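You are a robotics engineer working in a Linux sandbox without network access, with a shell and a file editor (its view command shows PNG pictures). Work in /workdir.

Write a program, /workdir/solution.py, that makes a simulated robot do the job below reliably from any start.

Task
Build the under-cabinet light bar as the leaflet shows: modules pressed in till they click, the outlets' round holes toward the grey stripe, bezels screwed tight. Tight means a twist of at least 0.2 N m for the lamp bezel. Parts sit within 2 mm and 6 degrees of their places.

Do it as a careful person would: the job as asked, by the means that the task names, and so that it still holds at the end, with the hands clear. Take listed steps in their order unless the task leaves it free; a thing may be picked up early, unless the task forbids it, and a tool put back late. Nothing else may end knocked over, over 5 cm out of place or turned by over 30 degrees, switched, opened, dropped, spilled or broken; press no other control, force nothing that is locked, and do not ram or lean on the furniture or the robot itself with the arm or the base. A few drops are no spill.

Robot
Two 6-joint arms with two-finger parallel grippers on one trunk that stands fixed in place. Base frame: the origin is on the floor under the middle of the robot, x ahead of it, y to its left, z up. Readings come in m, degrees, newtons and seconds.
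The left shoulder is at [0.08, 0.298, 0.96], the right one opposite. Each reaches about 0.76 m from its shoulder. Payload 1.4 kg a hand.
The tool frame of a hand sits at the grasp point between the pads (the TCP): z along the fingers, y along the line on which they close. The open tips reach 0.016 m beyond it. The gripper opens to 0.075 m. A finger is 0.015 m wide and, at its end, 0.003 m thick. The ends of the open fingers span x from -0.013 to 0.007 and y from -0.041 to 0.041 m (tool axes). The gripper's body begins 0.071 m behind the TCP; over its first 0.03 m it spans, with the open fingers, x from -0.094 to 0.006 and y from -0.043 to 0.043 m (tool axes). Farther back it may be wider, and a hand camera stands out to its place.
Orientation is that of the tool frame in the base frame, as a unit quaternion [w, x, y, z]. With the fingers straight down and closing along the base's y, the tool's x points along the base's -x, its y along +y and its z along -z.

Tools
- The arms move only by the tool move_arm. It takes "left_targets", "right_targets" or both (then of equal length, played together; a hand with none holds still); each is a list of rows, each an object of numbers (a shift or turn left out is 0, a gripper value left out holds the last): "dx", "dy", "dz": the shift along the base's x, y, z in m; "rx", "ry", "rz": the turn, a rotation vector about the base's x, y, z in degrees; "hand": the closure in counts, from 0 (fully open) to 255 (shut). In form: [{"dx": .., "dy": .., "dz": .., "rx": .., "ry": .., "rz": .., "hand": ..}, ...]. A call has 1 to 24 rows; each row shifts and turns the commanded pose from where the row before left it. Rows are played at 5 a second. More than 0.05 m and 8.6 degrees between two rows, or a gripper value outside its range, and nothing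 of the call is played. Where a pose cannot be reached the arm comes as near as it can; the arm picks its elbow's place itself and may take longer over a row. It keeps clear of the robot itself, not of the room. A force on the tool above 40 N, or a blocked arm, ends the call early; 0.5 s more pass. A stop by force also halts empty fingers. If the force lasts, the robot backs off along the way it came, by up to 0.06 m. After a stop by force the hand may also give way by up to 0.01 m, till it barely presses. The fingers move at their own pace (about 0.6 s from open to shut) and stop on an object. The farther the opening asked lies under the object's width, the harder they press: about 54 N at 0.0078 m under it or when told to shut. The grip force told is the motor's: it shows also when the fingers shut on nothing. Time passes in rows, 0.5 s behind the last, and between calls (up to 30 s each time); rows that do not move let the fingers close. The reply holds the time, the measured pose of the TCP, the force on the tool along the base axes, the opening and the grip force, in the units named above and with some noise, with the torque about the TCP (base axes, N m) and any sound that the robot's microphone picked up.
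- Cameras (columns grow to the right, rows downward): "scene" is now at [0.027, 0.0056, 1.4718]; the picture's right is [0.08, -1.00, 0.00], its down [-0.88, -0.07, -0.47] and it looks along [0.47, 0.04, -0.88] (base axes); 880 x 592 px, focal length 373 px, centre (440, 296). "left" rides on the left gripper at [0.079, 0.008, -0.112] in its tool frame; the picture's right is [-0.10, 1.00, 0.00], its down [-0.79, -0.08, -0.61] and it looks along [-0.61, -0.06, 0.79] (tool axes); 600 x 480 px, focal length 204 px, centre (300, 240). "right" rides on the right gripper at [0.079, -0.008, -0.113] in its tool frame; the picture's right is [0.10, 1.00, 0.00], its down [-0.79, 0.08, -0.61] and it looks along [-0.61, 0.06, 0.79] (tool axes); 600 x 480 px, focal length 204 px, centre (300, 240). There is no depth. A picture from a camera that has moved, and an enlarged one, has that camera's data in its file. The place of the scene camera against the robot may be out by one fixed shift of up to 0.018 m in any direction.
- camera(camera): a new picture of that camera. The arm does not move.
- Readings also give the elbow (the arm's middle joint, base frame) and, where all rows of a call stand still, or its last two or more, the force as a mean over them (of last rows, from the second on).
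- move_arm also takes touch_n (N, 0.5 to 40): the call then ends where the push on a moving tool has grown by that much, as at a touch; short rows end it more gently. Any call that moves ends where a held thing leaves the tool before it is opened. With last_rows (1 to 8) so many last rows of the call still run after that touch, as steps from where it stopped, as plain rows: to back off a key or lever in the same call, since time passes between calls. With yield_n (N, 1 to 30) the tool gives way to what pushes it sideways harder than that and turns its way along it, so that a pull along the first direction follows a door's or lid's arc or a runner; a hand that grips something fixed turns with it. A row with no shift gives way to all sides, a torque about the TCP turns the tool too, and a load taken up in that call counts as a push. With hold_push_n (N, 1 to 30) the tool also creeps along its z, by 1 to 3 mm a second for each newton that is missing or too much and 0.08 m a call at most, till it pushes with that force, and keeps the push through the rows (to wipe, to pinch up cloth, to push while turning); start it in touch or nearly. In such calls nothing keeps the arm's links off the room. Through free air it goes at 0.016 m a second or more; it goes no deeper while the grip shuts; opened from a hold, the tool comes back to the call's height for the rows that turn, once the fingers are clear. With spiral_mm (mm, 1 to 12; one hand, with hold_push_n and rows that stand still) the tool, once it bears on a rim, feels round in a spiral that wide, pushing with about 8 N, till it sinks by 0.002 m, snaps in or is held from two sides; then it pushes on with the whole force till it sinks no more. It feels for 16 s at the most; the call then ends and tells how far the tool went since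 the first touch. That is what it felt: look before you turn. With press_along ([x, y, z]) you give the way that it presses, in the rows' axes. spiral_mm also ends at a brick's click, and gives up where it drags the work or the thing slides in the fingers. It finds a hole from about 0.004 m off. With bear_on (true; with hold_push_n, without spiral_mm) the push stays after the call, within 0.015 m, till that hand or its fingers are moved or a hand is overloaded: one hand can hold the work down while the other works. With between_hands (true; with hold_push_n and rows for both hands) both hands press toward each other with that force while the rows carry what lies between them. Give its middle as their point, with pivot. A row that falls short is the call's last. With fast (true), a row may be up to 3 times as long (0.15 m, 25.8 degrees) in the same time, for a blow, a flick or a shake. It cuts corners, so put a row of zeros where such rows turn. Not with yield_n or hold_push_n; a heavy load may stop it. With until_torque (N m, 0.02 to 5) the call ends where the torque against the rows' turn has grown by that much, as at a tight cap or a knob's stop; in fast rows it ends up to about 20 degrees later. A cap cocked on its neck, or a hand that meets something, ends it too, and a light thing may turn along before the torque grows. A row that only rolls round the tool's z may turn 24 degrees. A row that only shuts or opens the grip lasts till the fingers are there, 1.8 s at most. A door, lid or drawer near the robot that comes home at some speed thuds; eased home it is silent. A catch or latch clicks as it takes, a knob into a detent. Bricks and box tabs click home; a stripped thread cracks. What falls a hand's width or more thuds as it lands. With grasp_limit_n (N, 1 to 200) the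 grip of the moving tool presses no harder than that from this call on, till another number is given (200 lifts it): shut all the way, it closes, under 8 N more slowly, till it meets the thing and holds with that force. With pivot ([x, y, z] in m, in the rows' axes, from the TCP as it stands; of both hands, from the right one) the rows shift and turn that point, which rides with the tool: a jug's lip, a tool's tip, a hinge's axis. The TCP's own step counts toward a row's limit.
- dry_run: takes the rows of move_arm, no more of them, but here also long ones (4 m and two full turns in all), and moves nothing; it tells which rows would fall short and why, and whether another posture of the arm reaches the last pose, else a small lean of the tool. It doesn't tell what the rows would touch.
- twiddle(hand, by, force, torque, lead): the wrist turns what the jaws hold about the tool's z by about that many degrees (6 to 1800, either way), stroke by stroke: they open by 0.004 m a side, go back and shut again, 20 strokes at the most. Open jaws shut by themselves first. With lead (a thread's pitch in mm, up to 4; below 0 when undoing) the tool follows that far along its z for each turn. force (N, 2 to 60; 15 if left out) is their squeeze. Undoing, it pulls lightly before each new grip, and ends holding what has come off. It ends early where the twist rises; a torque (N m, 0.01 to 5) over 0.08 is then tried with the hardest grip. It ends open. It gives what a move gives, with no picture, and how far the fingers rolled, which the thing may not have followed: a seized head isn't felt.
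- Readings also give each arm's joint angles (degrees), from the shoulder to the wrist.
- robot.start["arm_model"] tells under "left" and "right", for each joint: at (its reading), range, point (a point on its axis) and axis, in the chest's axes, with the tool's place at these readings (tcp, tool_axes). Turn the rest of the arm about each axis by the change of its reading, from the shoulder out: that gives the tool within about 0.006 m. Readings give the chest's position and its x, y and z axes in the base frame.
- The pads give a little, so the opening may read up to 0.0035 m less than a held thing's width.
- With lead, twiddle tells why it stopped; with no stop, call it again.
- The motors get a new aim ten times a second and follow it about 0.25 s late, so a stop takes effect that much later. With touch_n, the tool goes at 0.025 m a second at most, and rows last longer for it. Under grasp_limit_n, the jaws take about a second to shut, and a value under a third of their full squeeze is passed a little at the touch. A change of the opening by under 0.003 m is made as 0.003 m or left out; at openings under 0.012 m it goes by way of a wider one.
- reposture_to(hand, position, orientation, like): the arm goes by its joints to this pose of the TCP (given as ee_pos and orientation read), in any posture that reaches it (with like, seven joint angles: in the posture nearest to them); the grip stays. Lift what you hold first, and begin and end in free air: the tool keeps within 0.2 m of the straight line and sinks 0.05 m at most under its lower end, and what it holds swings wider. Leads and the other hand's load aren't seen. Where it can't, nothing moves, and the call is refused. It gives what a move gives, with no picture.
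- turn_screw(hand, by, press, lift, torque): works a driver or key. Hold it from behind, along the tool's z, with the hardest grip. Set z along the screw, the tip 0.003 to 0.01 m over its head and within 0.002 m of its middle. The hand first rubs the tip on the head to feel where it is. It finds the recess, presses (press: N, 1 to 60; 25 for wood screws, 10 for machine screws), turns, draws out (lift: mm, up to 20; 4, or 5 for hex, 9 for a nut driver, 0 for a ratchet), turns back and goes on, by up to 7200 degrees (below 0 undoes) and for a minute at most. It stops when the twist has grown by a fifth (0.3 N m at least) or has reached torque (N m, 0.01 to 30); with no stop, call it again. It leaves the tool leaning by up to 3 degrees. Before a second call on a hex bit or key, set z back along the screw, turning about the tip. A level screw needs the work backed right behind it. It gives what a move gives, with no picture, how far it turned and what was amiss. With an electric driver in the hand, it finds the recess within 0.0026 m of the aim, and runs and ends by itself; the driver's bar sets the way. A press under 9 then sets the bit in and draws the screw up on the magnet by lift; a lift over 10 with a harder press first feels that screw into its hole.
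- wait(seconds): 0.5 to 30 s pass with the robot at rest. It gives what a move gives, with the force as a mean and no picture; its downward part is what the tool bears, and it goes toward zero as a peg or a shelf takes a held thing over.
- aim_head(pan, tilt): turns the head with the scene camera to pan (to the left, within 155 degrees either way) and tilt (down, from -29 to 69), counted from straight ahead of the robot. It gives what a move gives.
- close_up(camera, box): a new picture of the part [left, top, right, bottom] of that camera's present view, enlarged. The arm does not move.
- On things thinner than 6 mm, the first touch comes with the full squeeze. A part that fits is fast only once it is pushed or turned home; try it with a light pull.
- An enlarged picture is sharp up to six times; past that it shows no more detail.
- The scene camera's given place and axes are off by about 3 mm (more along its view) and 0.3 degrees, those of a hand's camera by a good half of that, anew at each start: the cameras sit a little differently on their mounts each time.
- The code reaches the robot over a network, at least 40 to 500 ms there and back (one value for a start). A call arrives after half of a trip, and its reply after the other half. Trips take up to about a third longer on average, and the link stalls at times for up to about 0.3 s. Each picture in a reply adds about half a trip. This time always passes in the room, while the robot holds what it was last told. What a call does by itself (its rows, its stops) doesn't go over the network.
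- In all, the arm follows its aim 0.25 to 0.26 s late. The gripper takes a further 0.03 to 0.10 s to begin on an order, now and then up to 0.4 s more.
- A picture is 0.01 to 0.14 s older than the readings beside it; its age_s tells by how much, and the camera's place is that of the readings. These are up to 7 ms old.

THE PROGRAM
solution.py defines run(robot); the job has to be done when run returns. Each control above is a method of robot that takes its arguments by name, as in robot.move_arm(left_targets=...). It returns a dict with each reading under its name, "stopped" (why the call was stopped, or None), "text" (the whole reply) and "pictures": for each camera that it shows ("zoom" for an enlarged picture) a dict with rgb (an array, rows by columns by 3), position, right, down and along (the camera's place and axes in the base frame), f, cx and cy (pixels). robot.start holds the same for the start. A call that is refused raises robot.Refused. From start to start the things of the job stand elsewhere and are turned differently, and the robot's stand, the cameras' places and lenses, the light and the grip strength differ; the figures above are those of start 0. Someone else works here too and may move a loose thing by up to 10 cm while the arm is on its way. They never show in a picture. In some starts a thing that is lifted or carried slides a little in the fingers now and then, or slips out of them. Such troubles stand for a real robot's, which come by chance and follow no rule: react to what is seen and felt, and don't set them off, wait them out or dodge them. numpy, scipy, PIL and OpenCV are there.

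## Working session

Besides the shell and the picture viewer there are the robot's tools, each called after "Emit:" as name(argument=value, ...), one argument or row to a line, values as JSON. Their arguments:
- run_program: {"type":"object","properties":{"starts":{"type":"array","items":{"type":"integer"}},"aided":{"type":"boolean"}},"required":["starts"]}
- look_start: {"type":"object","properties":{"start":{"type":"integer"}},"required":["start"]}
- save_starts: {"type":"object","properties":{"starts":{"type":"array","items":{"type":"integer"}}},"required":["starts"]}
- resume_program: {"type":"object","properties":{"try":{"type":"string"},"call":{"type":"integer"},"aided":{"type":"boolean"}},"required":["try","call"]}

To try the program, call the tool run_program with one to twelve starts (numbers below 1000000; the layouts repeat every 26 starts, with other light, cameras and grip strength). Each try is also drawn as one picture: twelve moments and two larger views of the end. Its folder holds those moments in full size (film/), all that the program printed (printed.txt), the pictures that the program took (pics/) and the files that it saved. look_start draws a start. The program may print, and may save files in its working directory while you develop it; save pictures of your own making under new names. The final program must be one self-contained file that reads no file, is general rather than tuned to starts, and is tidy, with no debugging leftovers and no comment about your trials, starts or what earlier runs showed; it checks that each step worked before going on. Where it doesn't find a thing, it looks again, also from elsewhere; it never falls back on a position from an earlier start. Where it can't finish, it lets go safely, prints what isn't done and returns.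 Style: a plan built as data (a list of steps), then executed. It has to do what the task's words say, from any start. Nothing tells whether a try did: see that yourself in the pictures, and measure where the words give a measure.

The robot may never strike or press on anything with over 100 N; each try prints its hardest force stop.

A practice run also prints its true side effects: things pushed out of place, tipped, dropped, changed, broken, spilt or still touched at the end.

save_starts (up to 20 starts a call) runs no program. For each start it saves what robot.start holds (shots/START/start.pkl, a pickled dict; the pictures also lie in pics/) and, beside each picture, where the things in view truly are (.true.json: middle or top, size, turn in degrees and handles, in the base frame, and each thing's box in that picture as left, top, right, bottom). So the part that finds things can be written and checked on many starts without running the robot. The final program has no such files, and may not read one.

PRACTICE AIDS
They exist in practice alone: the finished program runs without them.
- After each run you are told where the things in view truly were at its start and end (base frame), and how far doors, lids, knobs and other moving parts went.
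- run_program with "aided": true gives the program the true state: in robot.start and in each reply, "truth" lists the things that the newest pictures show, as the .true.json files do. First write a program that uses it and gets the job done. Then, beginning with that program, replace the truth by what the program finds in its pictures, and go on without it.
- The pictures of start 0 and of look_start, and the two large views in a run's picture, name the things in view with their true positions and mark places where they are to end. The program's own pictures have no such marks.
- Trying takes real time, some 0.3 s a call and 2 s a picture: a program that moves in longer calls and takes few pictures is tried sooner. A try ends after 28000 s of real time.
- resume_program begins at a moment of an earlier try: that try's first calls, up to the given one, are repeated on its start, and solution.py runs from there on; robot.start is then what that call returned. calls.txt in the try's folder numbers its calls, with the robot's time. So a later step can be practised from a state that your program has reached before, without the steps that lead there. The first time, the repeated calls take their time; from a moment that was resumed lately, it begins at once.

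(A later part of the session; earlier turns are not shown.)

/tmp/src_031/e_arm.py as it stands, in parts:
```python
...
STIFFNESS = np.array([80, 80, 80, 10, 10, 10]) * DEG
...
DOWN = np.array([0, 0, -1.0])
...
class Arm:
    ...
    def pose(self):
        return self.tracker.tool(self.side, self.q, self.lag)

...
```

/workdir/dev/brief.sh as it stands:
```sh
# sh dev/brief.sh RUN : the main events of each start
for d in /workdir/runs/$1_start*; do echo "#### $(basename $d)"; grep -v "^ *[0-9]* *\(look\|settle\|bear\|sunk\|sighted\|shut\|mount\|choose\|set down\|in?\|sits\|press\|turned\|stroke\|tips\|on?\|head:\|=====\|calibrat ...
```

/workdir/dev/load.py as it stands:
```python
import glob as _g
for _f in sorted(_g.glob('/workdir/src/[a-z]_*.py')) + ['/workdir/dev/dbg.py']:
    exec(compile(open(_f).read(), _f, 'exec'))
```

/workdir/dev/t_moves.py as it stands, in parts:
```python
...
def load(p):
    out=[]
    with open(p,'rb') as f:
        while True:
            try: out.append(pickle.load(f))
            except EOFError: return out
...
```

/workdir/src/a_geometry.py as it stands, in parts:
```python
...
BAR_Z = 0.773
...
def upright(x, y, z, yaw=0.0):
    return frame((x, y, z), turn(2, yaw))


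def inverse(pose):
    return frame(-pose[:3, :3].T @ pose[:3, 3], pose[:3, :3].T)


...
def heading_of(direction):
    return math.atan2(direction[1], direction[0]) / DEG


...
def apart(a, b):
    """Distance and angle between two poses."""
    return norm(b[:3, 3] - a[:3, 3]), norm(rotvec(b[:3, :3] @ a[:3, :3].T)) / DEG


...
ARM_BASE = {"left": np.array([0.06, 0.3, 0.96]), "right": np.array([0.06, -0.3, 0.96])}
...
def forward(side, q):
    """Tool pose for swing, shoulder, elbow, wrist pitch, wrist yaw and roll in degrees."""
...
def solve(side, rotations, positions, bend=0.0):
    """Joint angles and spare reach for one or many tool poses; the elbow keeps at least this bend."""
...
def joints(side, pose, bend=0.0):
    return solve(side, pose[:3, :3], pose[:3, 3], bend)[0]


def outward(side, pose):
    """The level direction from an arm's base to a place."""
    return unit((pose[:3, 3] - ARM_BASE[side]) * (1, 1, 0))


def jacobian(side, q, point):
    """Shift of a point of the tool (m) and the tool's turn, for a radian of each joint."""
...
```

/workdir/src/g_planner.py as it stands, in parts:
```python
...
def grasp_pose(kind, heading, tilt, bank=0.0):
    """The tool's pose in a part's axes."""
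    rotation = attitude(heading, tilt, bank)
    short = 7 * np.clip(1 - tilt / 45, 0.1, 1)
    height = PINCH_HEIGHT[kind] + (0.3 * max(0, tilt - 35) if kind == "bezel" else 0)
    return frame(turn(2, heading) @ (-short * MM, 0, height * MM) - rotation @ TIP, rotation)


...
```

View /tmp/s.png

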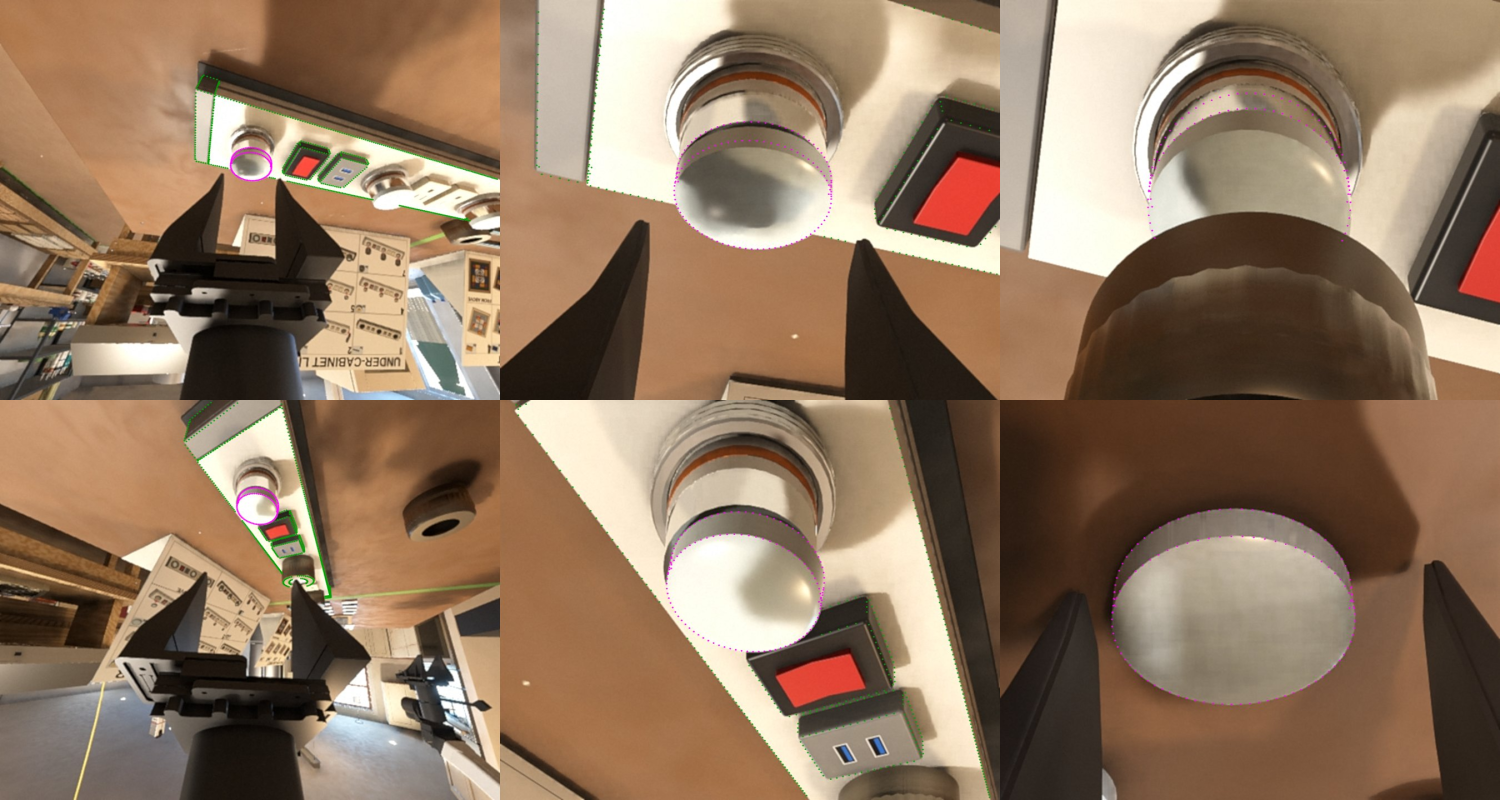

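```bash
cd /workdir; cat > dev/stats.py <<'E'
"""python dev/stats.py RUN : per step: takes, insert tries, presses, final offset"""
import glob,re,sys,numpy as np
np.set_printoptions(suppress=True,precision=1,linewidth=200)
P=[];B=[]
for f in sorted(glob.glob('/workdir/runs/%s_*/out.txt'%sys.argv[1])):
    print('##',f.split('/')[-2]); cur=None; out=[]
    def flush():
        if cur: out.append('%s:%s'%(cur[0],''.join(cur[1])))
    for l in open(f):
        w=l.split()
        if '===== ' in l: flush(); n=l.split('===== ')[1].split(); cur=[(n[0][0]+n[-1][:3]),[]]
        if cur is None or len(w)<2: continue
        if w[1]=='shut': cur[1].append('T')
        if w[1] in('in?','on?'): cur[1].append('i')
        if w[1]=='tips': cur[1].append('p')
        if w[1]=='squared': cur[1].append('q')
        if w[1]=='press' and w[-1]=='True': cur[1].append('c'+w[2])
        if w[1]=='turned': last=w[2]; 
        if 'torque grew' in l: cur[1].append('!')
        if w[1]=='turned' and cur[1] and cur[1][-1]=='!': cur[1].append(w[2])
        if w[1]=='sits':
            v=np.array(re.findall(r'\[([^\]]*)\]',l)[0].split(),float); cur[1].append('s' if abs(v[:3]).max()<1.15 and abs(v[3:]).max()<2 else 's(%.1f %.1f %.1f %.0f)'%(*v[:3],abs(v[3:]).max()))
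        if w[1]=='look':
            P.append((float(w[2]),f.split('/')[-2],w[0],cur[0]))
            if 'bar' in w: B.append((float(w[w.index('bar')+1]),f.split('/')[-2],w[0],cur[0]))
        if 'heard' in l and 'snap' not in l: cur[1].append('<'+l.split('heard:')[1].strip()[:30]+'>')
    flush(); print(' '.join(out))
for n,L in(('part',P),('bar',B)):
    L.sort(); print(n,len(L),np.percentile([x[0] for x in L],[5,25,50]).round(2).tolist(),*['%.2f %s:%s %s;'%(a,b[9:],c,d) for a,b,c,d in L[:10]])
E
python dev/stats.py 032; grep -h -A1 "torque grew" runs/032_start9/out.txt | grep turned | cut -c1-140
```

```text
## 032_start1
lcov:Tis rcov:TTis fout:Tic22s sout:TTic22s Umod:Tic16s sswi:TTic16s llam:Tic19s mlam:Tic19s rlam:Tic19s lref:Tis mref:Tis rref:Tis llen:T llen:TTis(-0.8 1.2 1.6 3) mlen:Tiiiiis rlen:Tis lbez:Ti!1079!1087s mbez:Ti!1071!1074s rbez:Ti!1071!1077s
## 032_start4
lcov:Tiis rcov:Tis fout:TTic19s sout:TTic19s Umod:Tic22s(-1.3 0.1 -0.1 1) sswi:Tic19s llam:Tic12s mlam:Tic22s rlam:Tic19s lref:TTis mref:Tis rref:Tis llen:Tis mlen:Tiis rlen:Tis(-1.1 0.6 0.7 4) lbez:Ti!1082!1086s mbez:T mbez:T mbez:Ti!1069!1072s rbez:T rlen:s(-3.3 -0.0 2.6 8)s(-3.7 -0.2 3.2 8)s(-3.2 -0.4 2.6 8) rlen:Tis(-1.1 -0.4 0.2 5)s(-2.1 -0.6 1.7 9)s(-2.7 -0.5 2.5 9) rlen:Tis rbez:Ti!1069!1074s
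## 032_start5
lcov:Tiis rcov:Tiis fout:Tic22s sout:TTic16s Umod:Tic16s sswi:Tic19s llam:Tic22s mlam:Tic22s rlam:Tic19s lref:Tis mref:Tis rref:Tis llen:Tiis mlen:Tis rlen:TTis(-0.1 0.2 1.2 1) lbez:Tii!1071!1077s(0.0 -1.2 1.0 0) mbez:Ti!1068!1074s(-0.6 -0.8 1.3 0) rbez:TTi!1069!1075s(0.9 -0.7 1.4 0)
## 032_start9
lcov:Tiiis(-0.3 1.3 0.6 0) rcov:Tis(0.7 1.0 1.8 4)s(0.6 1.2 -0.6 2) fout:TTic19s sout:TTic22s(-0.1 0.1 2.0 2) Umod:TTiic19s sswi:Tic16s llam:Tic19s mlam:Tic22s rlam:TTic8s lref:T lref:TTis mref:TTis rref:Tis llen:TTis mlen:Tis rlen:Tis lbez:Ti!1069!1074s mbez:Ti!1071!1081s rbez:Ti!1088!1092s
part 613 [0.66, 0.79, 0.84] 0.48 4:997 rbez; 0.55 4:705 rlen; 0.56 9:583 lref; 0.58 1:683 llen; 0.58 4:1078 rlen; 0.58 9:162 rcov; 0.59 5:366 llam; 0.59 5:41 lcov; 0.60 1:677 llen; 0.60 9:382 sswi;
bar 380 [0.73, 0.83, 0.87] 0.00 1:180 sout; 0.00 4:245 Umod; 0.00 5:680 rlen; 0.00 5:986 rbez; 0.56 9:990 mbez; 0.64 1:689 mlen; 0.69 5:41 lcov; 0.69 5:772 lbez; 0.70 4:185 sout; 0.70 4:713 lbez;
 973   turned 1069 0.84 [577.1  90.2   1.9] gap 56.6 [-0.02, 0.02, -0.22] [-0.1 -1.3  0.1]
 979   turned 1074 0.87 [577.3  90.3   1.9] gap 56.6 [0.06, 0.0, -0.4] [-1.3 -3.7  0.6]
1085   turned 1071 0.83 [577.   90.1   2. ] gap 56.8 [0.13, -0.02, -0.28] [-1.  -4.3  2.4]
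1091   turned 1081 0.83 [576.9  90.4   2. ] gap 55.8 [-0.06, -0.15, -0.42] [-5.1 -5.9 -3. ]
1202   turned 1088 0.74 [578.   91.    1.8] gap 55.1 [0.07, -0.07, -0.42] [ 0.1 -5.2 -1.3]
1208   turned 1092 0.73 [578.2  91.1   1.8] gap 56.8 [-0.01, 0.04, -0.36] [ 1.7 -5.8  0.6]
```

```bash
cd /workdir; cat > /tmp/f.py <<'E'
exec(open('/workdir/dev/load.py').read())
def mx(side,pose,point,lim=(0.122,18),slants=np.arange(0,0.46,0.05)):
    q=joints(side,pose); away=outward(side,pose); J=jacobian(side,q,point)[:3].T; best=0
    for f in np.arange(10,50,1):
        for s in slants:
            d,a=apart(forward(side,q),forward(side,q+J@(f*(DOWN+s*away))/STIFFNESS))
            if d<lim[0] and a<lim[1]: best=f; break
    return best
for x,y in((0.525,0.0),(0.575,0.0),(0.575,0.1),(0.575,0.3)):
    row=[]
    for tilt in (0,10,20,30,40):
        h=heading_of(np.array([x,y,0])-ARM_BASE['left']); g=grasp_pose('lamp',h,tilt); pose=upright(x,y,BAR_Z)@g
        if solve('left',pose[:3,:3],pose[:3,3])[1]<0.007: row.append('-'); continue
        pt=inverse(g)[:3,3]; row.append('%d/%d'%(mx('left',pose,pt),mx('left',pose,pt,(0.138,20))))
    print(x,y,row)
E
python /tmp/f.py; grep -h "press" runs/032_start9/out.txt | grep -B1 True | cut -c1-120 | grep -v "^--"
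```

```text
0.525 0.0 ['-', '-', '37/42', '34/39', '28/31']
0.575 0.0 ['-', '-', '-', '28/32', '24/27']
0.575 0.1 ['-', '-', '37/42', '34/39', '28/31']
0.575 0.3 ['-', '39/44', '46/49', '41/47', '32/36']
 216   press 16 [  0.   0. -16.] [2.0, -0.2, 17.9] [-2.3 -0.4 -4.4] False
 217   press 19 [  0.9  -0.2 -19. ] [-3.0, 1.5, 20.0] [-2.9  0.1 -6.1] True
 285   press 19 [  1.8  -0.5 -19. ] [0.2, -1.3, 19.1] [-1.3  0.4 -5.2] False
 286   press 22 [  3.2  -0.9 -22. ] [-1.1, 0.5, 22.7] [-2.  -0.9 -7. ] True
 356   press 16 [  2.8  -1.5 -16. ] [-4.3, 3.0, 15.8] [-1.6  0.  -5.3] False
 357   press 19 [  5.   -2.7 -19. ] [-4.6, 2.6, 19.4] [-0.5 -0.  -5.9] True
 397   press 12 [  0.   0. -12.] [-2.9, -1.2, 15.0] [-1.  -0.3 -1.4] False
 398   press 16 [  1.4   0.8 -16. ] [-1.9, -1.1, 18.5] [-2.1  0.3 -2.4] True
 436   press 16 [  0.   0. -16.] [-1.2, 0.3, 18.7] [-2.1  1.  -1.8] False
 437   press 19 [  0.   0. -19.] [0.1, -0.2, 19.4] [-3.1  0.7 -5.3] True
 478   press 19 [  3.5  -1.4 -19. ] [-3.9, 0.6, 20.8] [-1.2  1.2 -2.4] False
 479   press 22 [  5.1  -2.1 -22. ] [-2.9, 0.1, 24.3] [-1.4  1.4 -6.8] True
 541   press 8 [ 0.  0. -8.] [-1.5, -0.3, 12.7] [-0.5 -1.2 -0.9] True
```

```bash
cd /workdir; grep -h "stroke" runs/032_*/out.txt | awk '{printf "%.0f@%s ", $3-$4, $5}'; echo; grep -h -B1 -A3 "settle" runs/032_start1/out.txt | grep "settle\|shut" | awk '{if($2=="shut"){print n; n=0} else n++}' | tr '\n' ' '; cat > /tmp/st.py <<'E'
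import glob,re,numpy as np
np.set_printoptions(suppress=True,precision=1,linewidth=200)
L=[]
for f in glob.glob('runs/032_*/out.txt'):
    seq=[]
    for l in open(f):
        if ' look ' in l: seq=[]
        if 'settle' in l: seq.append(np.array(re.findall(r'\[([^\]]*)\]',l)[0].split(),float))
        if ' shut ' in l: L.append(np.array(seq))
import collections
print(collections.Counter(len(s) for s in L))
for s in L:
    if len(s)>=3: print(*s)
E
python /tmp/st.py
```

```text
102@3 102@15 84@42 102@12 96@24 102@9 84@39 102@15 102@6 102@15 96@30 96@33 
5 5 5 5 7 3 4 6 3 3 3 5 3 7 5 7 4 3 5 3 4 5 5 Counter({1: 54, 2: 22, 3: 11, 4: 9})
[2.  2.3 7.5] [-1.7  2.2 -3.4] [ 2.8 -0.3  1.5]
[2.5 0.3 9.2] [-2.3  2.3 -3.2] [1.8 1.2 3.1] [2.6 1.6 4.1]
[-2.2 -2.9 -3.1] [-2.6 -2.4 -3.8] [-1.8 -2.1 -2.5] [ 1.2 -1.6  1.5]
[-3.9 -0.5 -2.2] [-2.9 -0.9 -2.7] [-0.5  1.5  0.6]
[-3.8  1.5 -1.4] [-1.1  0.4 -2.8] [-0.8 -0.5 -1.1]
[-0.9 -3.4 -2.3] [-1.7 -2.7 -3.3] [-0.5 -1.6 -2.3] [ 0.7 -0.4 -0.3]
[ 1.4 -2.9  1.9] [-0.8 -2.3 -1.9] [ 0.7 -1.   0.7]
[-0.1 -0.   1.7] [-1.8  0.8 -1.7] [-1.   0.8 -1.6] [ 0.3 -1.2  0.7]
[1.9 1.  5.4] [0.7 0.  1.7] [-0.3  0.5 -1.3]
[ 0.9 -0.8  1.8] [-0.3 -0.8 -2.3] [ 0.4 -1.6  0.6]
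[2.1 3.5 5.8] [1.2 2.8 2.3] [0.8 2.  0.2]
[-2.  -0.3 -2.1] [-0.9  0.1 -1.7] [0.9 0.4 0.4]
[3.4 0.5 7.3] [2.7 0.7 5.2] [-4.3  0.1 -3.8] [-2.  -0.  -1.8]
[2.6 1.4 7. ] [0.7 1.9 1.7] [ 0.4  0.8 -0. ]
[ 2.7  0.6 -1.5] [ 2.2 -0.5 -2.6] [1.2 0.6 0. ]
[ 2.7 -3.6 -1.1] [ 0.9 -2.5 -3.9] [-1.4 -2.7 -6.4] [-1.  -1.9 -4. ]
[-4.3  0.4 -2.9] [-3.5 -0.2 -6.6] [-2.7  0.5 -2.4] [ 3.2  4.8 13.2]
[-0.8 -1.9 -2.3] [-1.7 -1.1 -2.7] [-0.2 -0.5 -1.1]
[ 0.8 -1.7  5.5] [ 1.9 -0.5  4.6] [2.7 0.2 3.9] [1.  0.4 1. ]
[-2.1  3.4 -2.3] [-2.7  2.5 -4.6] [-2.8  1.7 -5.2] [-1.3  0.7 -2.5]
```

```bash
cd /workdir; grep -h -B6 -A4 "left the tool" runs/028_*/out.txt | cut -c1-150 | head -24; awk '$1>=814 && $1<=868' runs/032_start4/out.txt | grep -v "settle" | cut -c1-140;  awk '$1>=547 && $1<=590' runs/032_start9/out.txt | grep -v "settle" | cut -c1-140; grep -E "^(82[3-6]|85[0-3]) " runs/032_start4/calls.txt
```

```text
  51   ** left joints allow a turn about the tool's z of: [40.0, -20.0]
  51   shut 15.6
  52   ** left joints allow a turn about the tool's z of: [40.0, -20.0]
  53   look 0.75 [-0.9  3.5 -0.7  7.1 -0.8 -0.3]
  53   mount cost 1005.4 held [ 2.5 -1.3 -2.5 -6.9  0.   1.9]
  54   ** left joints allow a turn about the tool's z of: [40.0, -10.0]
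  54   ** stopped in row 3 (left hand): the held thing left the tool; the commanded pose is now the measured one
left end cover: the left arm was stopped: stopped in row 3 (left hand): the held thing left the tool; the commanded pose is now the measured one
  55   ** left joints allow a turn about the tool's z of: [40.0, -10.0]
  56   ** left joints allow a turn about the tool's z of: [40.0, 0.0]
  57   ** left joints allow a turn about the tool's z of: [120.0, -120.0]
  58   ** left joints allow a turn about the tool's z of: [120.0, -120.0]
 820   look 0.91 [ 1.5 -1.7  0.   0.   0.   0. ] bar 0.71 [532.4 -38.2  -1.3]
 820   sighted bezel [ 1.5 -1.7  0.   0.   0.   0. ] facing 1.00
 823   look 0.91 [ 1.5 -1.6  0.   0.   0.   0. ]
 824   shut 56.7
 825   ** stopped in row 5 (right hand): the held thing left the tool; the commanded pose is now the measured one
 825 CKPT t1 t=1365
 826 LOST bezel [314.1 140.1 757.7  -0.6   0.4  40.4]
 838 head: bar 0.87 [531.9 -37.   -1.2] [531.7 -30.5  -1. ]
 838 survey 2 bezel(351,45) bezel(302,137)
 838 ===== middle bezel
 838 choose bezel [302.8 137.6   0. ] right [ 0.4 72.  60.  21.   0. ]
 844   look 0.90 [2.4 0.6 0.1 0.  0.  0. ] bar 0.77 [531.9 -37.2  -1.2]
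 844   sighted bezel [2.4 0.6 0.1 0.  0.  0. ] facing 1.00
 847   look 0.92 [2.3 0.6 0.1 0.  0.  0. ]
 851   shut 56.7
 852   ** stopped in row 5 (right hand): the held thing left the tool; the commanded pose is now the measured one
 852 CKPT t2 t=1418
 853 LOST bezel [305.1 138.  765.1   0.3   0.3   0.1]
 865 head: bar 0.87 [531.9 -37.1  -1.2] [531.7 -30.5  -1. ]
 865 survey 2 bezel(351,45) bezel(302,134)
 865 ===== middle bezel
 865 choose bezel [302.8 134.9   0. ] right [ 0.4 72.  60.  21.   0. ]
 547   look 0.79 [ 0.1  0.3  0.3 -0.6 -0.3  0. ] bar 0.80 [578.5  89.9   2. ]
 547   sits [ 0.1  0.3  0.3 -0.6 -0.3  0. ]
 547 CKPT 9 t=738
 547 ===== left reflector
 547 gather bezel [671.9  49.9] 1.144354792459998 7.618008611768057
 556   look 0.81 [0.6 7.9 0.1 0.  0.  0. ] bar 0.91 [577.8  90.2   2.1]
 556   sighted bezel [0.6 7.9 0.1 0.  0.  0. ] facing 1.00
 560   look 0.90 [0.4 8.  0.1 0.  0.  0. ]
 563   shut 55.3
 564   ** stopped in row 5 (left hand): the held thing left the tool; the commanded pose is now the measured one
 564 CKPT t1 t=771
 565 LOST bezel [669.9  60.6 753.2   0.1   0.7   0.1]
 577 head: bar 0.68 [577.5  72.8   1.7] [577.4  58.3   2. ]
 577 survey 12 reflector(404,-138) reflector(389,154) reflector(393,260) lens(431,50) lens(498,-185) lens(665,-223) bezel(670,57) bezel(702,
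 577 ===== left reflector
 577 gather bezel [670.4  57.9] 0.4953367993501759 4.863777125142661
 583   look 0.56 [-0.4 -5.7  0.2  0.   0.   0. ] bar 0.77 [576.4  74.4   1.9]
 583   sighted bezel [-0.4 -5.7  0.2  0.   0.   0. ] facing 1.00
 589   look 0.84 [-1.1 -4.9  0.2  0.   0.   0. ]
823 1360.5 s close_up
824 1362.8 s move_arm
825 1365.0 s move_arm
826 1366.8 s wait
850 1413.7 s move_arm
851 1415.7 s move_arm
852 1417.9 s move_arm
853 1419.8 s wait
```

```bash
cd /workdir; ls; wc -l src/*; ls runs | tail -20
```

```text
dev
pics
runs
shots
solution.py
src
start0
   165 src/a_geometry.py
   263 src/b_shapes.py
   101 src/c_vision.py
   217 src/d_tracker.py
   214 src/e_arm.py
   231 src/f_survey.py
   254 src/g_planner.py
   180 src/h_bench.py
   223 src/i_handler.py
   298 src/j_fitter.py
   153 src/k_main.py
  2299 total
026_start0
026_start1
026_start2
026_start7
027_start0
028_start0
028_start1
028_start2
028_start7
029_start7
030_start0
030_start2
030_start3
030_start7
031_start3
031_start7
032_start1
032_start4
032_start5
032_start9
```

```bash
cd /workdir; cat src/a_*.py src/b_*.py
```

```text
"""Builds the under-cabinet light bar with two arms and three cameras."""
import collections
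import copy
import functools
import itertools
import math
import re

import cv2
import numpy as np
from scipy import ndimage
from scipy.spatial import ConvexHull
from scipy.spatial.transform import Rotation

MM = 0.001
DEG = math.pi / 180
TABLE_Z = 0.74
BAR_Z = 0.773
SIDES = ("left", "right")


# ---------------------------------------------------------------- poses

def turn(axis, angle):
    """Rotation by an angle in degrees about x (0), y (1) or z (2)."""
    c, s = math.cos(angle * DEG), math.sin(angle * DEG)
    if axis == 0:
        return np.array([[1, 0, 0], [0, c, -s], [0, s, c]])
    if axis == 1:
        return np.array([[c, 0, s], [0, 1, 0], [-s, 0, c]])
    return np.array([[c, -s, 0], [s, c, 0], [0, 0, 1]])


def rot(vector):
    x, y, z = vector
    angle = math.sqrt(x * x + y * y + z * z) + 1e-30
    k = np.array([[0, -z, y], [z, 0, -x], [-y, x, 0]]) / angle
    return np.eye(3) + math.sin(angle) * k + (1 - math.cos(angle)) * k @ k


def rotvec(matrix):
    v = 0.5 * np.array([matrix[2, 1] - matrix[1, 2], matrix[0, 2] - matrix[2, 0], matrix[1, 0] - matrix[0, 1]])
    sine, cosine = math.sqrt(v @ v), (np.trace(matrix) - 1) / 2
    if cosine < -0.9:
        return Rotation.from_matrix(matrix).as_rotvec()
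    return v * math.atan2(sine, cosine) / (sine + 1e-30)


def frame(position=(0, 0, 0), rotation=None):
    pose = np.eye(4)
    pose[:3, 3] = position
    if rotation is not None:
        pose[:3, :3] = rotation
    return pose


def upright(x, y, z, yaw=0.0):
    return frame((x, y, z), turn(2, yaw))


def inverse(pose):
    return frame(-pose[:3, :3].T @ pose[:3, 3], pose[:3, :3].T)


def shifted(pose, shift):
    return frame(pose[:3, 3] + shift, pose[:3, :3])


def raised(pose, height):
    return shifted(pose, (0, 0, height))


def apply(pose, points):
    return np.asarray(points) @ pose[:3, :3].T + pose[:3, 3]


def yaw_of(pose):
    return math.atan2(pose[1, 0] - pose[0, 1], pose[0, 0] + pose[1, 1]) / DEG


def heading_of(direction):
    return math.atan2(direction[1], direction[0]) / DEG


def lean_of(pose):
    return math.acos(min(1.0, max(-1.0, pose[2, 2]))) / DEG


def wrap(angle, period=360):
    return (angle + period / 2) % period - period / 2


def apart(a, b):
    """Distance and angle between two poses."""
    return norm(b[:3, 3] - a[:3, 3]), norm(rotvec(b[:3, :3] @ a[:3, :3].T)) / DEG


def norm(vector):
    return float(np.linalg.norm(vector))


def unit(vectors):
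    return vectors / (np.linalg.norm(vectors, axis=-1, keepdims=True) + 1e-12)


def attitude(heading, tilt, bank=0.0):
    """Fingers down, leaning toward the heading by tilt; bank lifts one end of the closing line."""
    return turn(2, heading) @ turn(0, bank) @ turn(1, -tilt) @ np.diag([-1.0, 1.0, -1.0])


# ---------------------------------------------------------------- kinematics

ARM_BASE = {"left": np.array([0.06, 0.3, 0.96]), "right": np.array([0.06, -0.3, 0.96])}
SHOULDER, UPPER_ARM, FOREARM, WRIST = 0.02, 0.264, 0.2522, 0.074
HAND = np.array([0.044, 0.0, 0.1663])
JOINT_LOW = np.array([-120, -80, 0, -72, -86, -116])
JOINT_HIGH = np.array([120, 114, 155, 99, 86, 116])


def forward(side, q):
    """Tool pose for swing, shoulder, elbow, wrist pitch, wrist yaw and roll in degrees."""
    a, b, c = q[1] * DEG, (q[1] + q[2]) * DEG, (q[1] + q[2] + q[3]) * DEG
    out = SHOULDER + UPPER_ARM * math.sin(a) + FOREARM * math.sin(b) + WRIST * math.sin(c)
    up = UPPER_ARM * math.cos(a) + FOREARM * math.cos(b) + WRIST * math.cos(c)
    swing = turn(2, q[0])
    rotation = swing @ turn(1, c / DEG) @ turn(0, q[4]) @ turn(2, q[5])
    return frame(ARM_BASE[side] + swing @ (out, 0, up) + rotation @ HAND, rotation)


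def solve(side, rotations, positions, bend=0.0):
    """Joint angles and spare reach for one or many tool poses; the elbow keeps at least this bend."""
    w = positions - rotations @ HAND - ARM_BASE[side]
    swing = np.arctan2(w[..., 1], w[..., 0])
    cs, sn = np.cos(swing)[..., None], np.sin(swing)[..., None]
    ahead = cs * rotations[..., 0, :] + sn * rotations[..., 1, :]
    across = cs * rotations[..., 1, :] - sn * rotations[..., 0, :]
    pitch = np.arctan2(ahead[..., 2], rotations[..., 2, 2]) % (2 * np.pi)
    out = np.hypot(w[..., 0], w[..., 1]) - SHOULDER - WRIST * np.sin(pitch)
    up = w[..., 2] - WRIST * np.cos(pitch)
    span = np.hypot(out, up)
    cosine = (span ** 2 - UPPER_ARM ** 2 - FOREARM ** 2) / (2 * UPPER_ARM * FOREARM)
    elbow = np.arccos(np.clip(cosine, -1, math.cos(bend * DEG)))
    shoulder = np.arctan2(out, up) - np.arctan2(FOREARM * np.sin(elbow), UPPER_ARM + FOREARM * np.cos(elbow))
    q = np.stack([swing, shoulder, elbow, pitch - shoulder - elbow, np.arcsin(np.clip(-across[..., 2], -1, 1)),
                  np.arctan2(across[..., 0], across[..., 1])], -1)
    return q / DEG, UPPER_ARM + FOREARM - span


def joints(side, pose, bend=0.0):
    return solve(side, pose[:3, :3], pose[:3, 3], bend)[0]


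def outward(side, pose):
    """The level direction from an arm's base to a place."""
    return unit((pose[:3, 3] - ARM_BASE[side]) * (1, 1, 0))


def jacobian(side, q, point):
    """Shift of a point of the tool (m) and the tool's turn, for a radian of each joint."""
    pose = forward(side, q)
    columns = []
    for nudge in 0.01 * np.eye(6):
        moved = forward(side, q + nudge)
        columns.append(np.r_[apply(moved, point) - apply(pose, point), rotvec(moved[:3, :3] @ pose[:3, :3].T)])
    return np.array(columns).T / (0.01 * DEG)
# ---------------------------------------------------------------- shapes (given in mm)

class Shape:
    """Edges for matching against pictures and convex solids for hiding them.

    The origin is the middle of the underside. Polarity +1 means brighter on the left of an
    edge's direction as seen from the camera, -1 darker, 0 not known.
    """

    def __init__(self):
        self.samples = np.zeros((0, 12))
        self.cones = []
        self.solids = []
        self.openings = []
        self.hulls = []

    def _add(self, points, tangents, polarity, out=(0, 0, 0), fillet=0.0, weight=1.0):
        block = np.zeros((len(points), 12))
        block[:, :3], block[:, 3:6], block[:, 6:9] = points * MM, tangents, out
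        block[:, 9:] = polarity, fillet * MM, weight
        self.samples = np.vstack([self.samples, block])

    def line(self, a, b, polarity=0, step=1.5, trim=1.0, **more):
        a, b = np.array(a, float), np.array(b, float)
        length = norm(b - a)
        along = np.linspace(trim, length - trim, max(2, int(length / step)))
        self._add(a + along[:, None] * unit(b - a), unit(b - a), polarity, **more)

    def rectangle(self, x, y, z, half_x, half_y, polarity=0, rise=1, **more):
        corners = [(x - half_x, y - half_y, z), (x + half_x, y - half_y, z),
                   (x + half_x, y + half_y, z), (x - half_x, y + half_y, z)]
        for k, side in enumerate([(0, -1), (1, 0), (0, 1), (-1, 0)]):
            self.line(corners[k], corners[(k + 1) % 4], polarity, out=unit(np.array([*side, rise])), **more)

    def circle(self, radius, z, polarity=0, y=0.0, rise=1, **more):
        angles = np.linspace(0, 2 * np.pi, int(radius * 3.5) + 8, endpoint=False)
        radial = np.c_[np.cos(angles), np.sin(angles), 0 * angles]
        self._add(radial * radius + (0, y, z), np.cross((0, 0, 1), radial), polarity,
                  out=unit(radial + (0, 0, rise)), **more)

    def solid(self, corners):
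        corners = np.array(corners, float) * MM
        self.solids.append(np.unique(ConvexHull(corners).equations.round(7), axis=0))
        self.hulls.append(corners)

    def joined(self, other, place, marked=False):
        """This shape with another one fixed to it, whose edges count only if they are marked."""
        whole, own, added = Shape(), self.samples, other.samples[marked & (other.samples[:, 11] >= 1)][::2]
        if other.cones:
            own = own[other.depth(apply(inverse(place), own[:, :3])) < -1.2 * MM]
        added[:, :3], added[:, 11] = apply(place, added[:, :3]), 1
        added[:, 3:9] = (added[:, 3:9].reshape(-1, 2, 3) @ place[:3, :3].T).reshape(-1, 6)
        whole.samples = np.vstack([own, added])
        whole.solids, whole.hulls = list(self.solids), list(self.hulls)
        for corners in other.hulls:
            whole.solid(apply(place, corners) / MM)
        whole.samples = whole.samples[whole.depth(whole.samples[:, :3]) < 1.2 * MM]
        return whole

    def depth(self, points):
        """How deep points lie within the solids; below 0 outside."""
        return np.max([-(points @ planes[:, :3].T + planes[:, 3]).max(-1) for planes in self.solids], 0)

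    def box(self, x, y, z):
        self.solid(list(itertools.product(x, y, z)))

    def block(self, half_x, half_y, low, high, fillet=0.0, top=1.0, bottom=1.0):
        """A box with its edges; top and bottom weigh the level ones."""
        self.box((-half_x, half_x), (-half_y, half_y), (low, high))
        trim = 1.0 + fillet
        if top:
            self.rectangle(0, 0, high, half_x, half_y, fillet=fillet, trim=trim, weight=top)
        if bottom:
            self.rectangle(0, 0, low, half_x, half_y, rise=-1, fillet=fillet, trim=trim, weight=bottom)
        for i, j in itertools.product((-1, 1), repeat=2):
            self.line((i * half_x, j * half_y, low), (i * half_x, j * half_y, high),
                      out=unit(np.array([i, j, 0])), fillet=fillet, trim=trim)

    def cone(self, low_radius, low, high_radius, high, y=0.0, outline=True):
        angles = np.arange(24) * np.pi / 12
        self.solid([(r * math.cos(a), y + r * math.sin(a), z)
                    for r, z in ((low_radius, low), (high_radius, high)) for a in angles])
        if outline:
            self.cones.append(np.array([low_radius, low, high_radius, high]) * MM)

    def edges(self, eye):
        """Points, directions, polarities and weights of the edges that show from a point."""
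        s = self.samples
        points, tangents, out, fillet = s[:, :3], s[:, 3:6], s[:, 6:9], s[:, 10:11]
        grazing = unit(np.cross(tangents, points - eye))
        facing = (grazing * out).sum(1, keepdims=True)
        outline = abs(facing) > math.sqrt(0.5)
        points = points + fillet * (np.where(outline, grazing * np.sign(facing), out) - math.sqrt(2) * out)
        found = [np.c_[points, tangents, s[:, 9], s[:, 11] * np.where(outline | (fillet < 1 * MM), 1, 0.15)[:, 0]]]
        for low_radius, low, high_radius, high in self.cones:
            slope = (high_radius - low_radius) / (high - low)
            cosine = (low_radius + slope * (eye[2] - low)) / (math.hypot(eye[0], eye[1]) + 1e-9)
            for sign in (-1, 1) if abs(cosine) < 0.95 else ():
                angle = math.atan2(eye[1], eye[0]) + sign * math.acos(cosine)
                radial = np.array([math.cos(angle), math.sin(angle), 0])
                a, b = radial * low_radius + (0, 0, low), radial * high_radius + (0, 0, high)
                steps = np.linspace(0.12, 0.88, max(2, int((high - low) / (1.5 * MM))))[:, None]
                found.append(np.c_[a + steps * (b - a), 0 * steps + unit(b - a), 0 * steps, 0 * steps + 1])
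        found = np.vstack(found)
        points = found[:, :3]
        within, shut_in = np.zeros((2, len(points)), bool)
        for radius, z in np.reshape(self.openings, (-1, 2)) * MM:
            below = (np.hypot(points[:, 0], points[:, 1]) < radius + 1e-4) & (points[:, 2] < z - 1e-4)
            way_out = points + (eye - points) * (z - points[:, 2:]) / np.maximum(eye[2] - points[:, 2:], 1e-6)
            within |= below
            shut_in |= below & (np.hypot(way_out[:, 0], way_out[:, 1]) > radius - 0.5 * MM)
        return found[~np.where(within, shut_in, self.hides(points, eye, -0.75 * MM))]

    def hides(self, points, eye, margin):
        hidden = np.zeros(len(points), bool)
        for planes in self.solids:
            height = points @ planes[:, :3].T + planes[:, 3] - margin
            climb = (eye - points) @ planes[:, :3].T
            cross = -height / np.where(abs(climb) < 1e-12, 1e-12, climb)
            enter = np.where(climb <= -1e-12, cross, 0).max(1).clip(0)
            hidden |= enter < np.where(climb > -1e-12, cross, 1).min(1).clip(None, 1)
        return hidden


SOCKETS = (172, 0, -172)
POCKETS = (110, 62, -62, -110)
BAR_END = 215


def bar_shape():
    """The housing; its origin is the middle of its top."""
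    shape = Shape()
    shape.box((-40, 40), (-BAR_END, BAR_END), (-32, 0))
    shape.rectangle(0, 0, 0, 40, BAR_END, 1, step=2.5)
    for y in POCKETS:
        shape.rectangle(0, y, 0, 17.5, 14.5, -1)
    for y in SOCKETS:
        shape.circle(20, 5.8, -1, y=y)
        shape.cone(24, 0, 23.5, 5.8, y=y, outline=False)
    return shape


def module_shape(kind):
    shape = Shape()
    shape.block(17.2, 14.2, 1.4, 21.2, top=0)
    shape.block(21.05, 17.5, 21.2, 32.05, fillet=1.5)
    if kind == "switch":
        shape.box((-13, 13), (-8.9, 8.9), (32, 35))
        shape.rectangle(0, 0, 35, 13, 8.9, weight=0.3)
    if kind == "usb":
        for x in (-6.8, 6.8):
            shape.rectangle(x, 0, 32.05, 2.4, 6.85, weight=0.2)
    return shape


def cover_shape():
    """The slot opens toward -y."""
    shape = Shape()
    shape.block(40.05, 7.75, 0.2, 29.9, fillet=0.65, bottom=0)
    shape.line((-40, 7.75, 0.2), (40, 7.75, 0.2))
    for x in (-1, 1):
        shape.line((40 * x, -7.75, 0.2), (40 * x, 7.75, 0.2))
        shape.line((40 * x, -7.75, 0.2), (12.75 * x, -7.75, 0.2))
    shape.samples[abs(shape.samples[:, 4]) > 0.5, 11] = 3
    return shape


def lamp_shape():
    shape = Shape()
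    shape.cone(19.4, 0, 19.4, 15.6)
    shape.cone(8.5, 15.6, 7.2, 20.6)
    shape.circle(19.4, 15.6)
    shape.circle(19.4, 0.5, weight=0.5)
    shape.circle(19.4, 11.6, weight=0.3)
    shape.circle(19.4, 8.35, weight=0.3)
    shape.circle(8.5, 15.6, weight=0.3)
    shape.circle(7.2, 20.6, weight=0.5)
    return shape


def reflector_shape():
    shape = Shape()
    shape.cone(19.25, 0, 19.25, 10.9)
    shape.circle(19.25, 10.9)
    shape.circle(19.25, 0.8, weight=0.3)
    shape.circle(16.3, 10.9)
    shape.circle(16.3, 6.4, weight=0.7)
    shape.circle(9.1, 3.4)
    shape.circle(9.1, 0.8, weight=0.5)
    shape.openings = [(16.3, 10.9), (9.1, 3.4)]
    return shape


def lens_shape():
    shape = Shape()
    shape.cone(19.3, 4, 19.3, 10.05)
    shape.circle(19.3, 10.05)
    shape.circle(19.3, 4)
    return shape


def bezel_shape():
    shape = Shape()
    shape.cone(28, 0, 28.7, 30)
    shape.cone(28.5, 30, 28, 37.3, outline=False)
    shape.circle(26.3, 39)
    shape.circle(15.8, 39, -1)
    shape.circle(28, 0.1, weight=0.5)
    return shape


def stacks_shape():
    """The space to keep out of, round the loosely stacked lamp parts."""
    shape = Shape()
    for y in SOCKETS:
        shape.cone(38, 0, 38, 48, y=y)
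    return shape


def leaflet_shape():
    """A board that leans back from its foot."""
    shape = Shape()
    shape.line((0, -207, 0), (0, 207, 0))
    for y in (-207, 207):
        shape.line((0, y, 0), (38, y, 60), step=1)
    for x in range(0, 160, 4):
        shape.box((x - 2, 200), (-209, 209), (0, 1.65 * x + 9))
    return shape


def hand_shape(gap):
    """Fingers and gripper body in the tool frame."""
    shape = Shape()
    half = gap / MM / 2
    for side in (-1, 1):
        tip = [(x, side * (half + y), 15.5) for x in (-6, 7.2) for y in (0.3, 2.8)]
        knee = [(x, side * (half + y), -12) for x in (-26, 7.6) for y in (0.3, 8)]
        root = [(x, side * (half + y), -60) for x in (-60, 8.5) for y in (2, 29)]
        shape.solid(tip + knee)
        shape.solid(knee + root)
    shape.box((-94, 9), (-70, 70), (-101, -68))
    return shape


BAR, STACKS, LEAFLET = bar_shape(), stacks_shape(), leaflet_shape()
SHAPES = {"outlet": module_shape("outlet"), "usb": module_shape("usb"), "switch": module_shape("switch"),
          "cover": cover_shape(), "lamp": lamp_shape(), "reflector": reflector_shape(), "lens": lens_shape(),
          "bezel": bezel_shape()}
MODULES = ("outlet", "usb", "switch")
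ROUND = ("lamp", "reflector", "lens", "bezel")
MARKED = ("cover", "usb", "switch", "bezel")


def height_of(kind):
    return max(hull[:, 2].max() for hull in SHAPES[kind].hulls)


def assembled(steps):
    """The housing with these steps' parts in their seats."""
    shape = BAR
    for step in steps:
        shape = shape.joined(SHAPES[step.kind], step.seat, step.kind in MARKED)
    return shape
```

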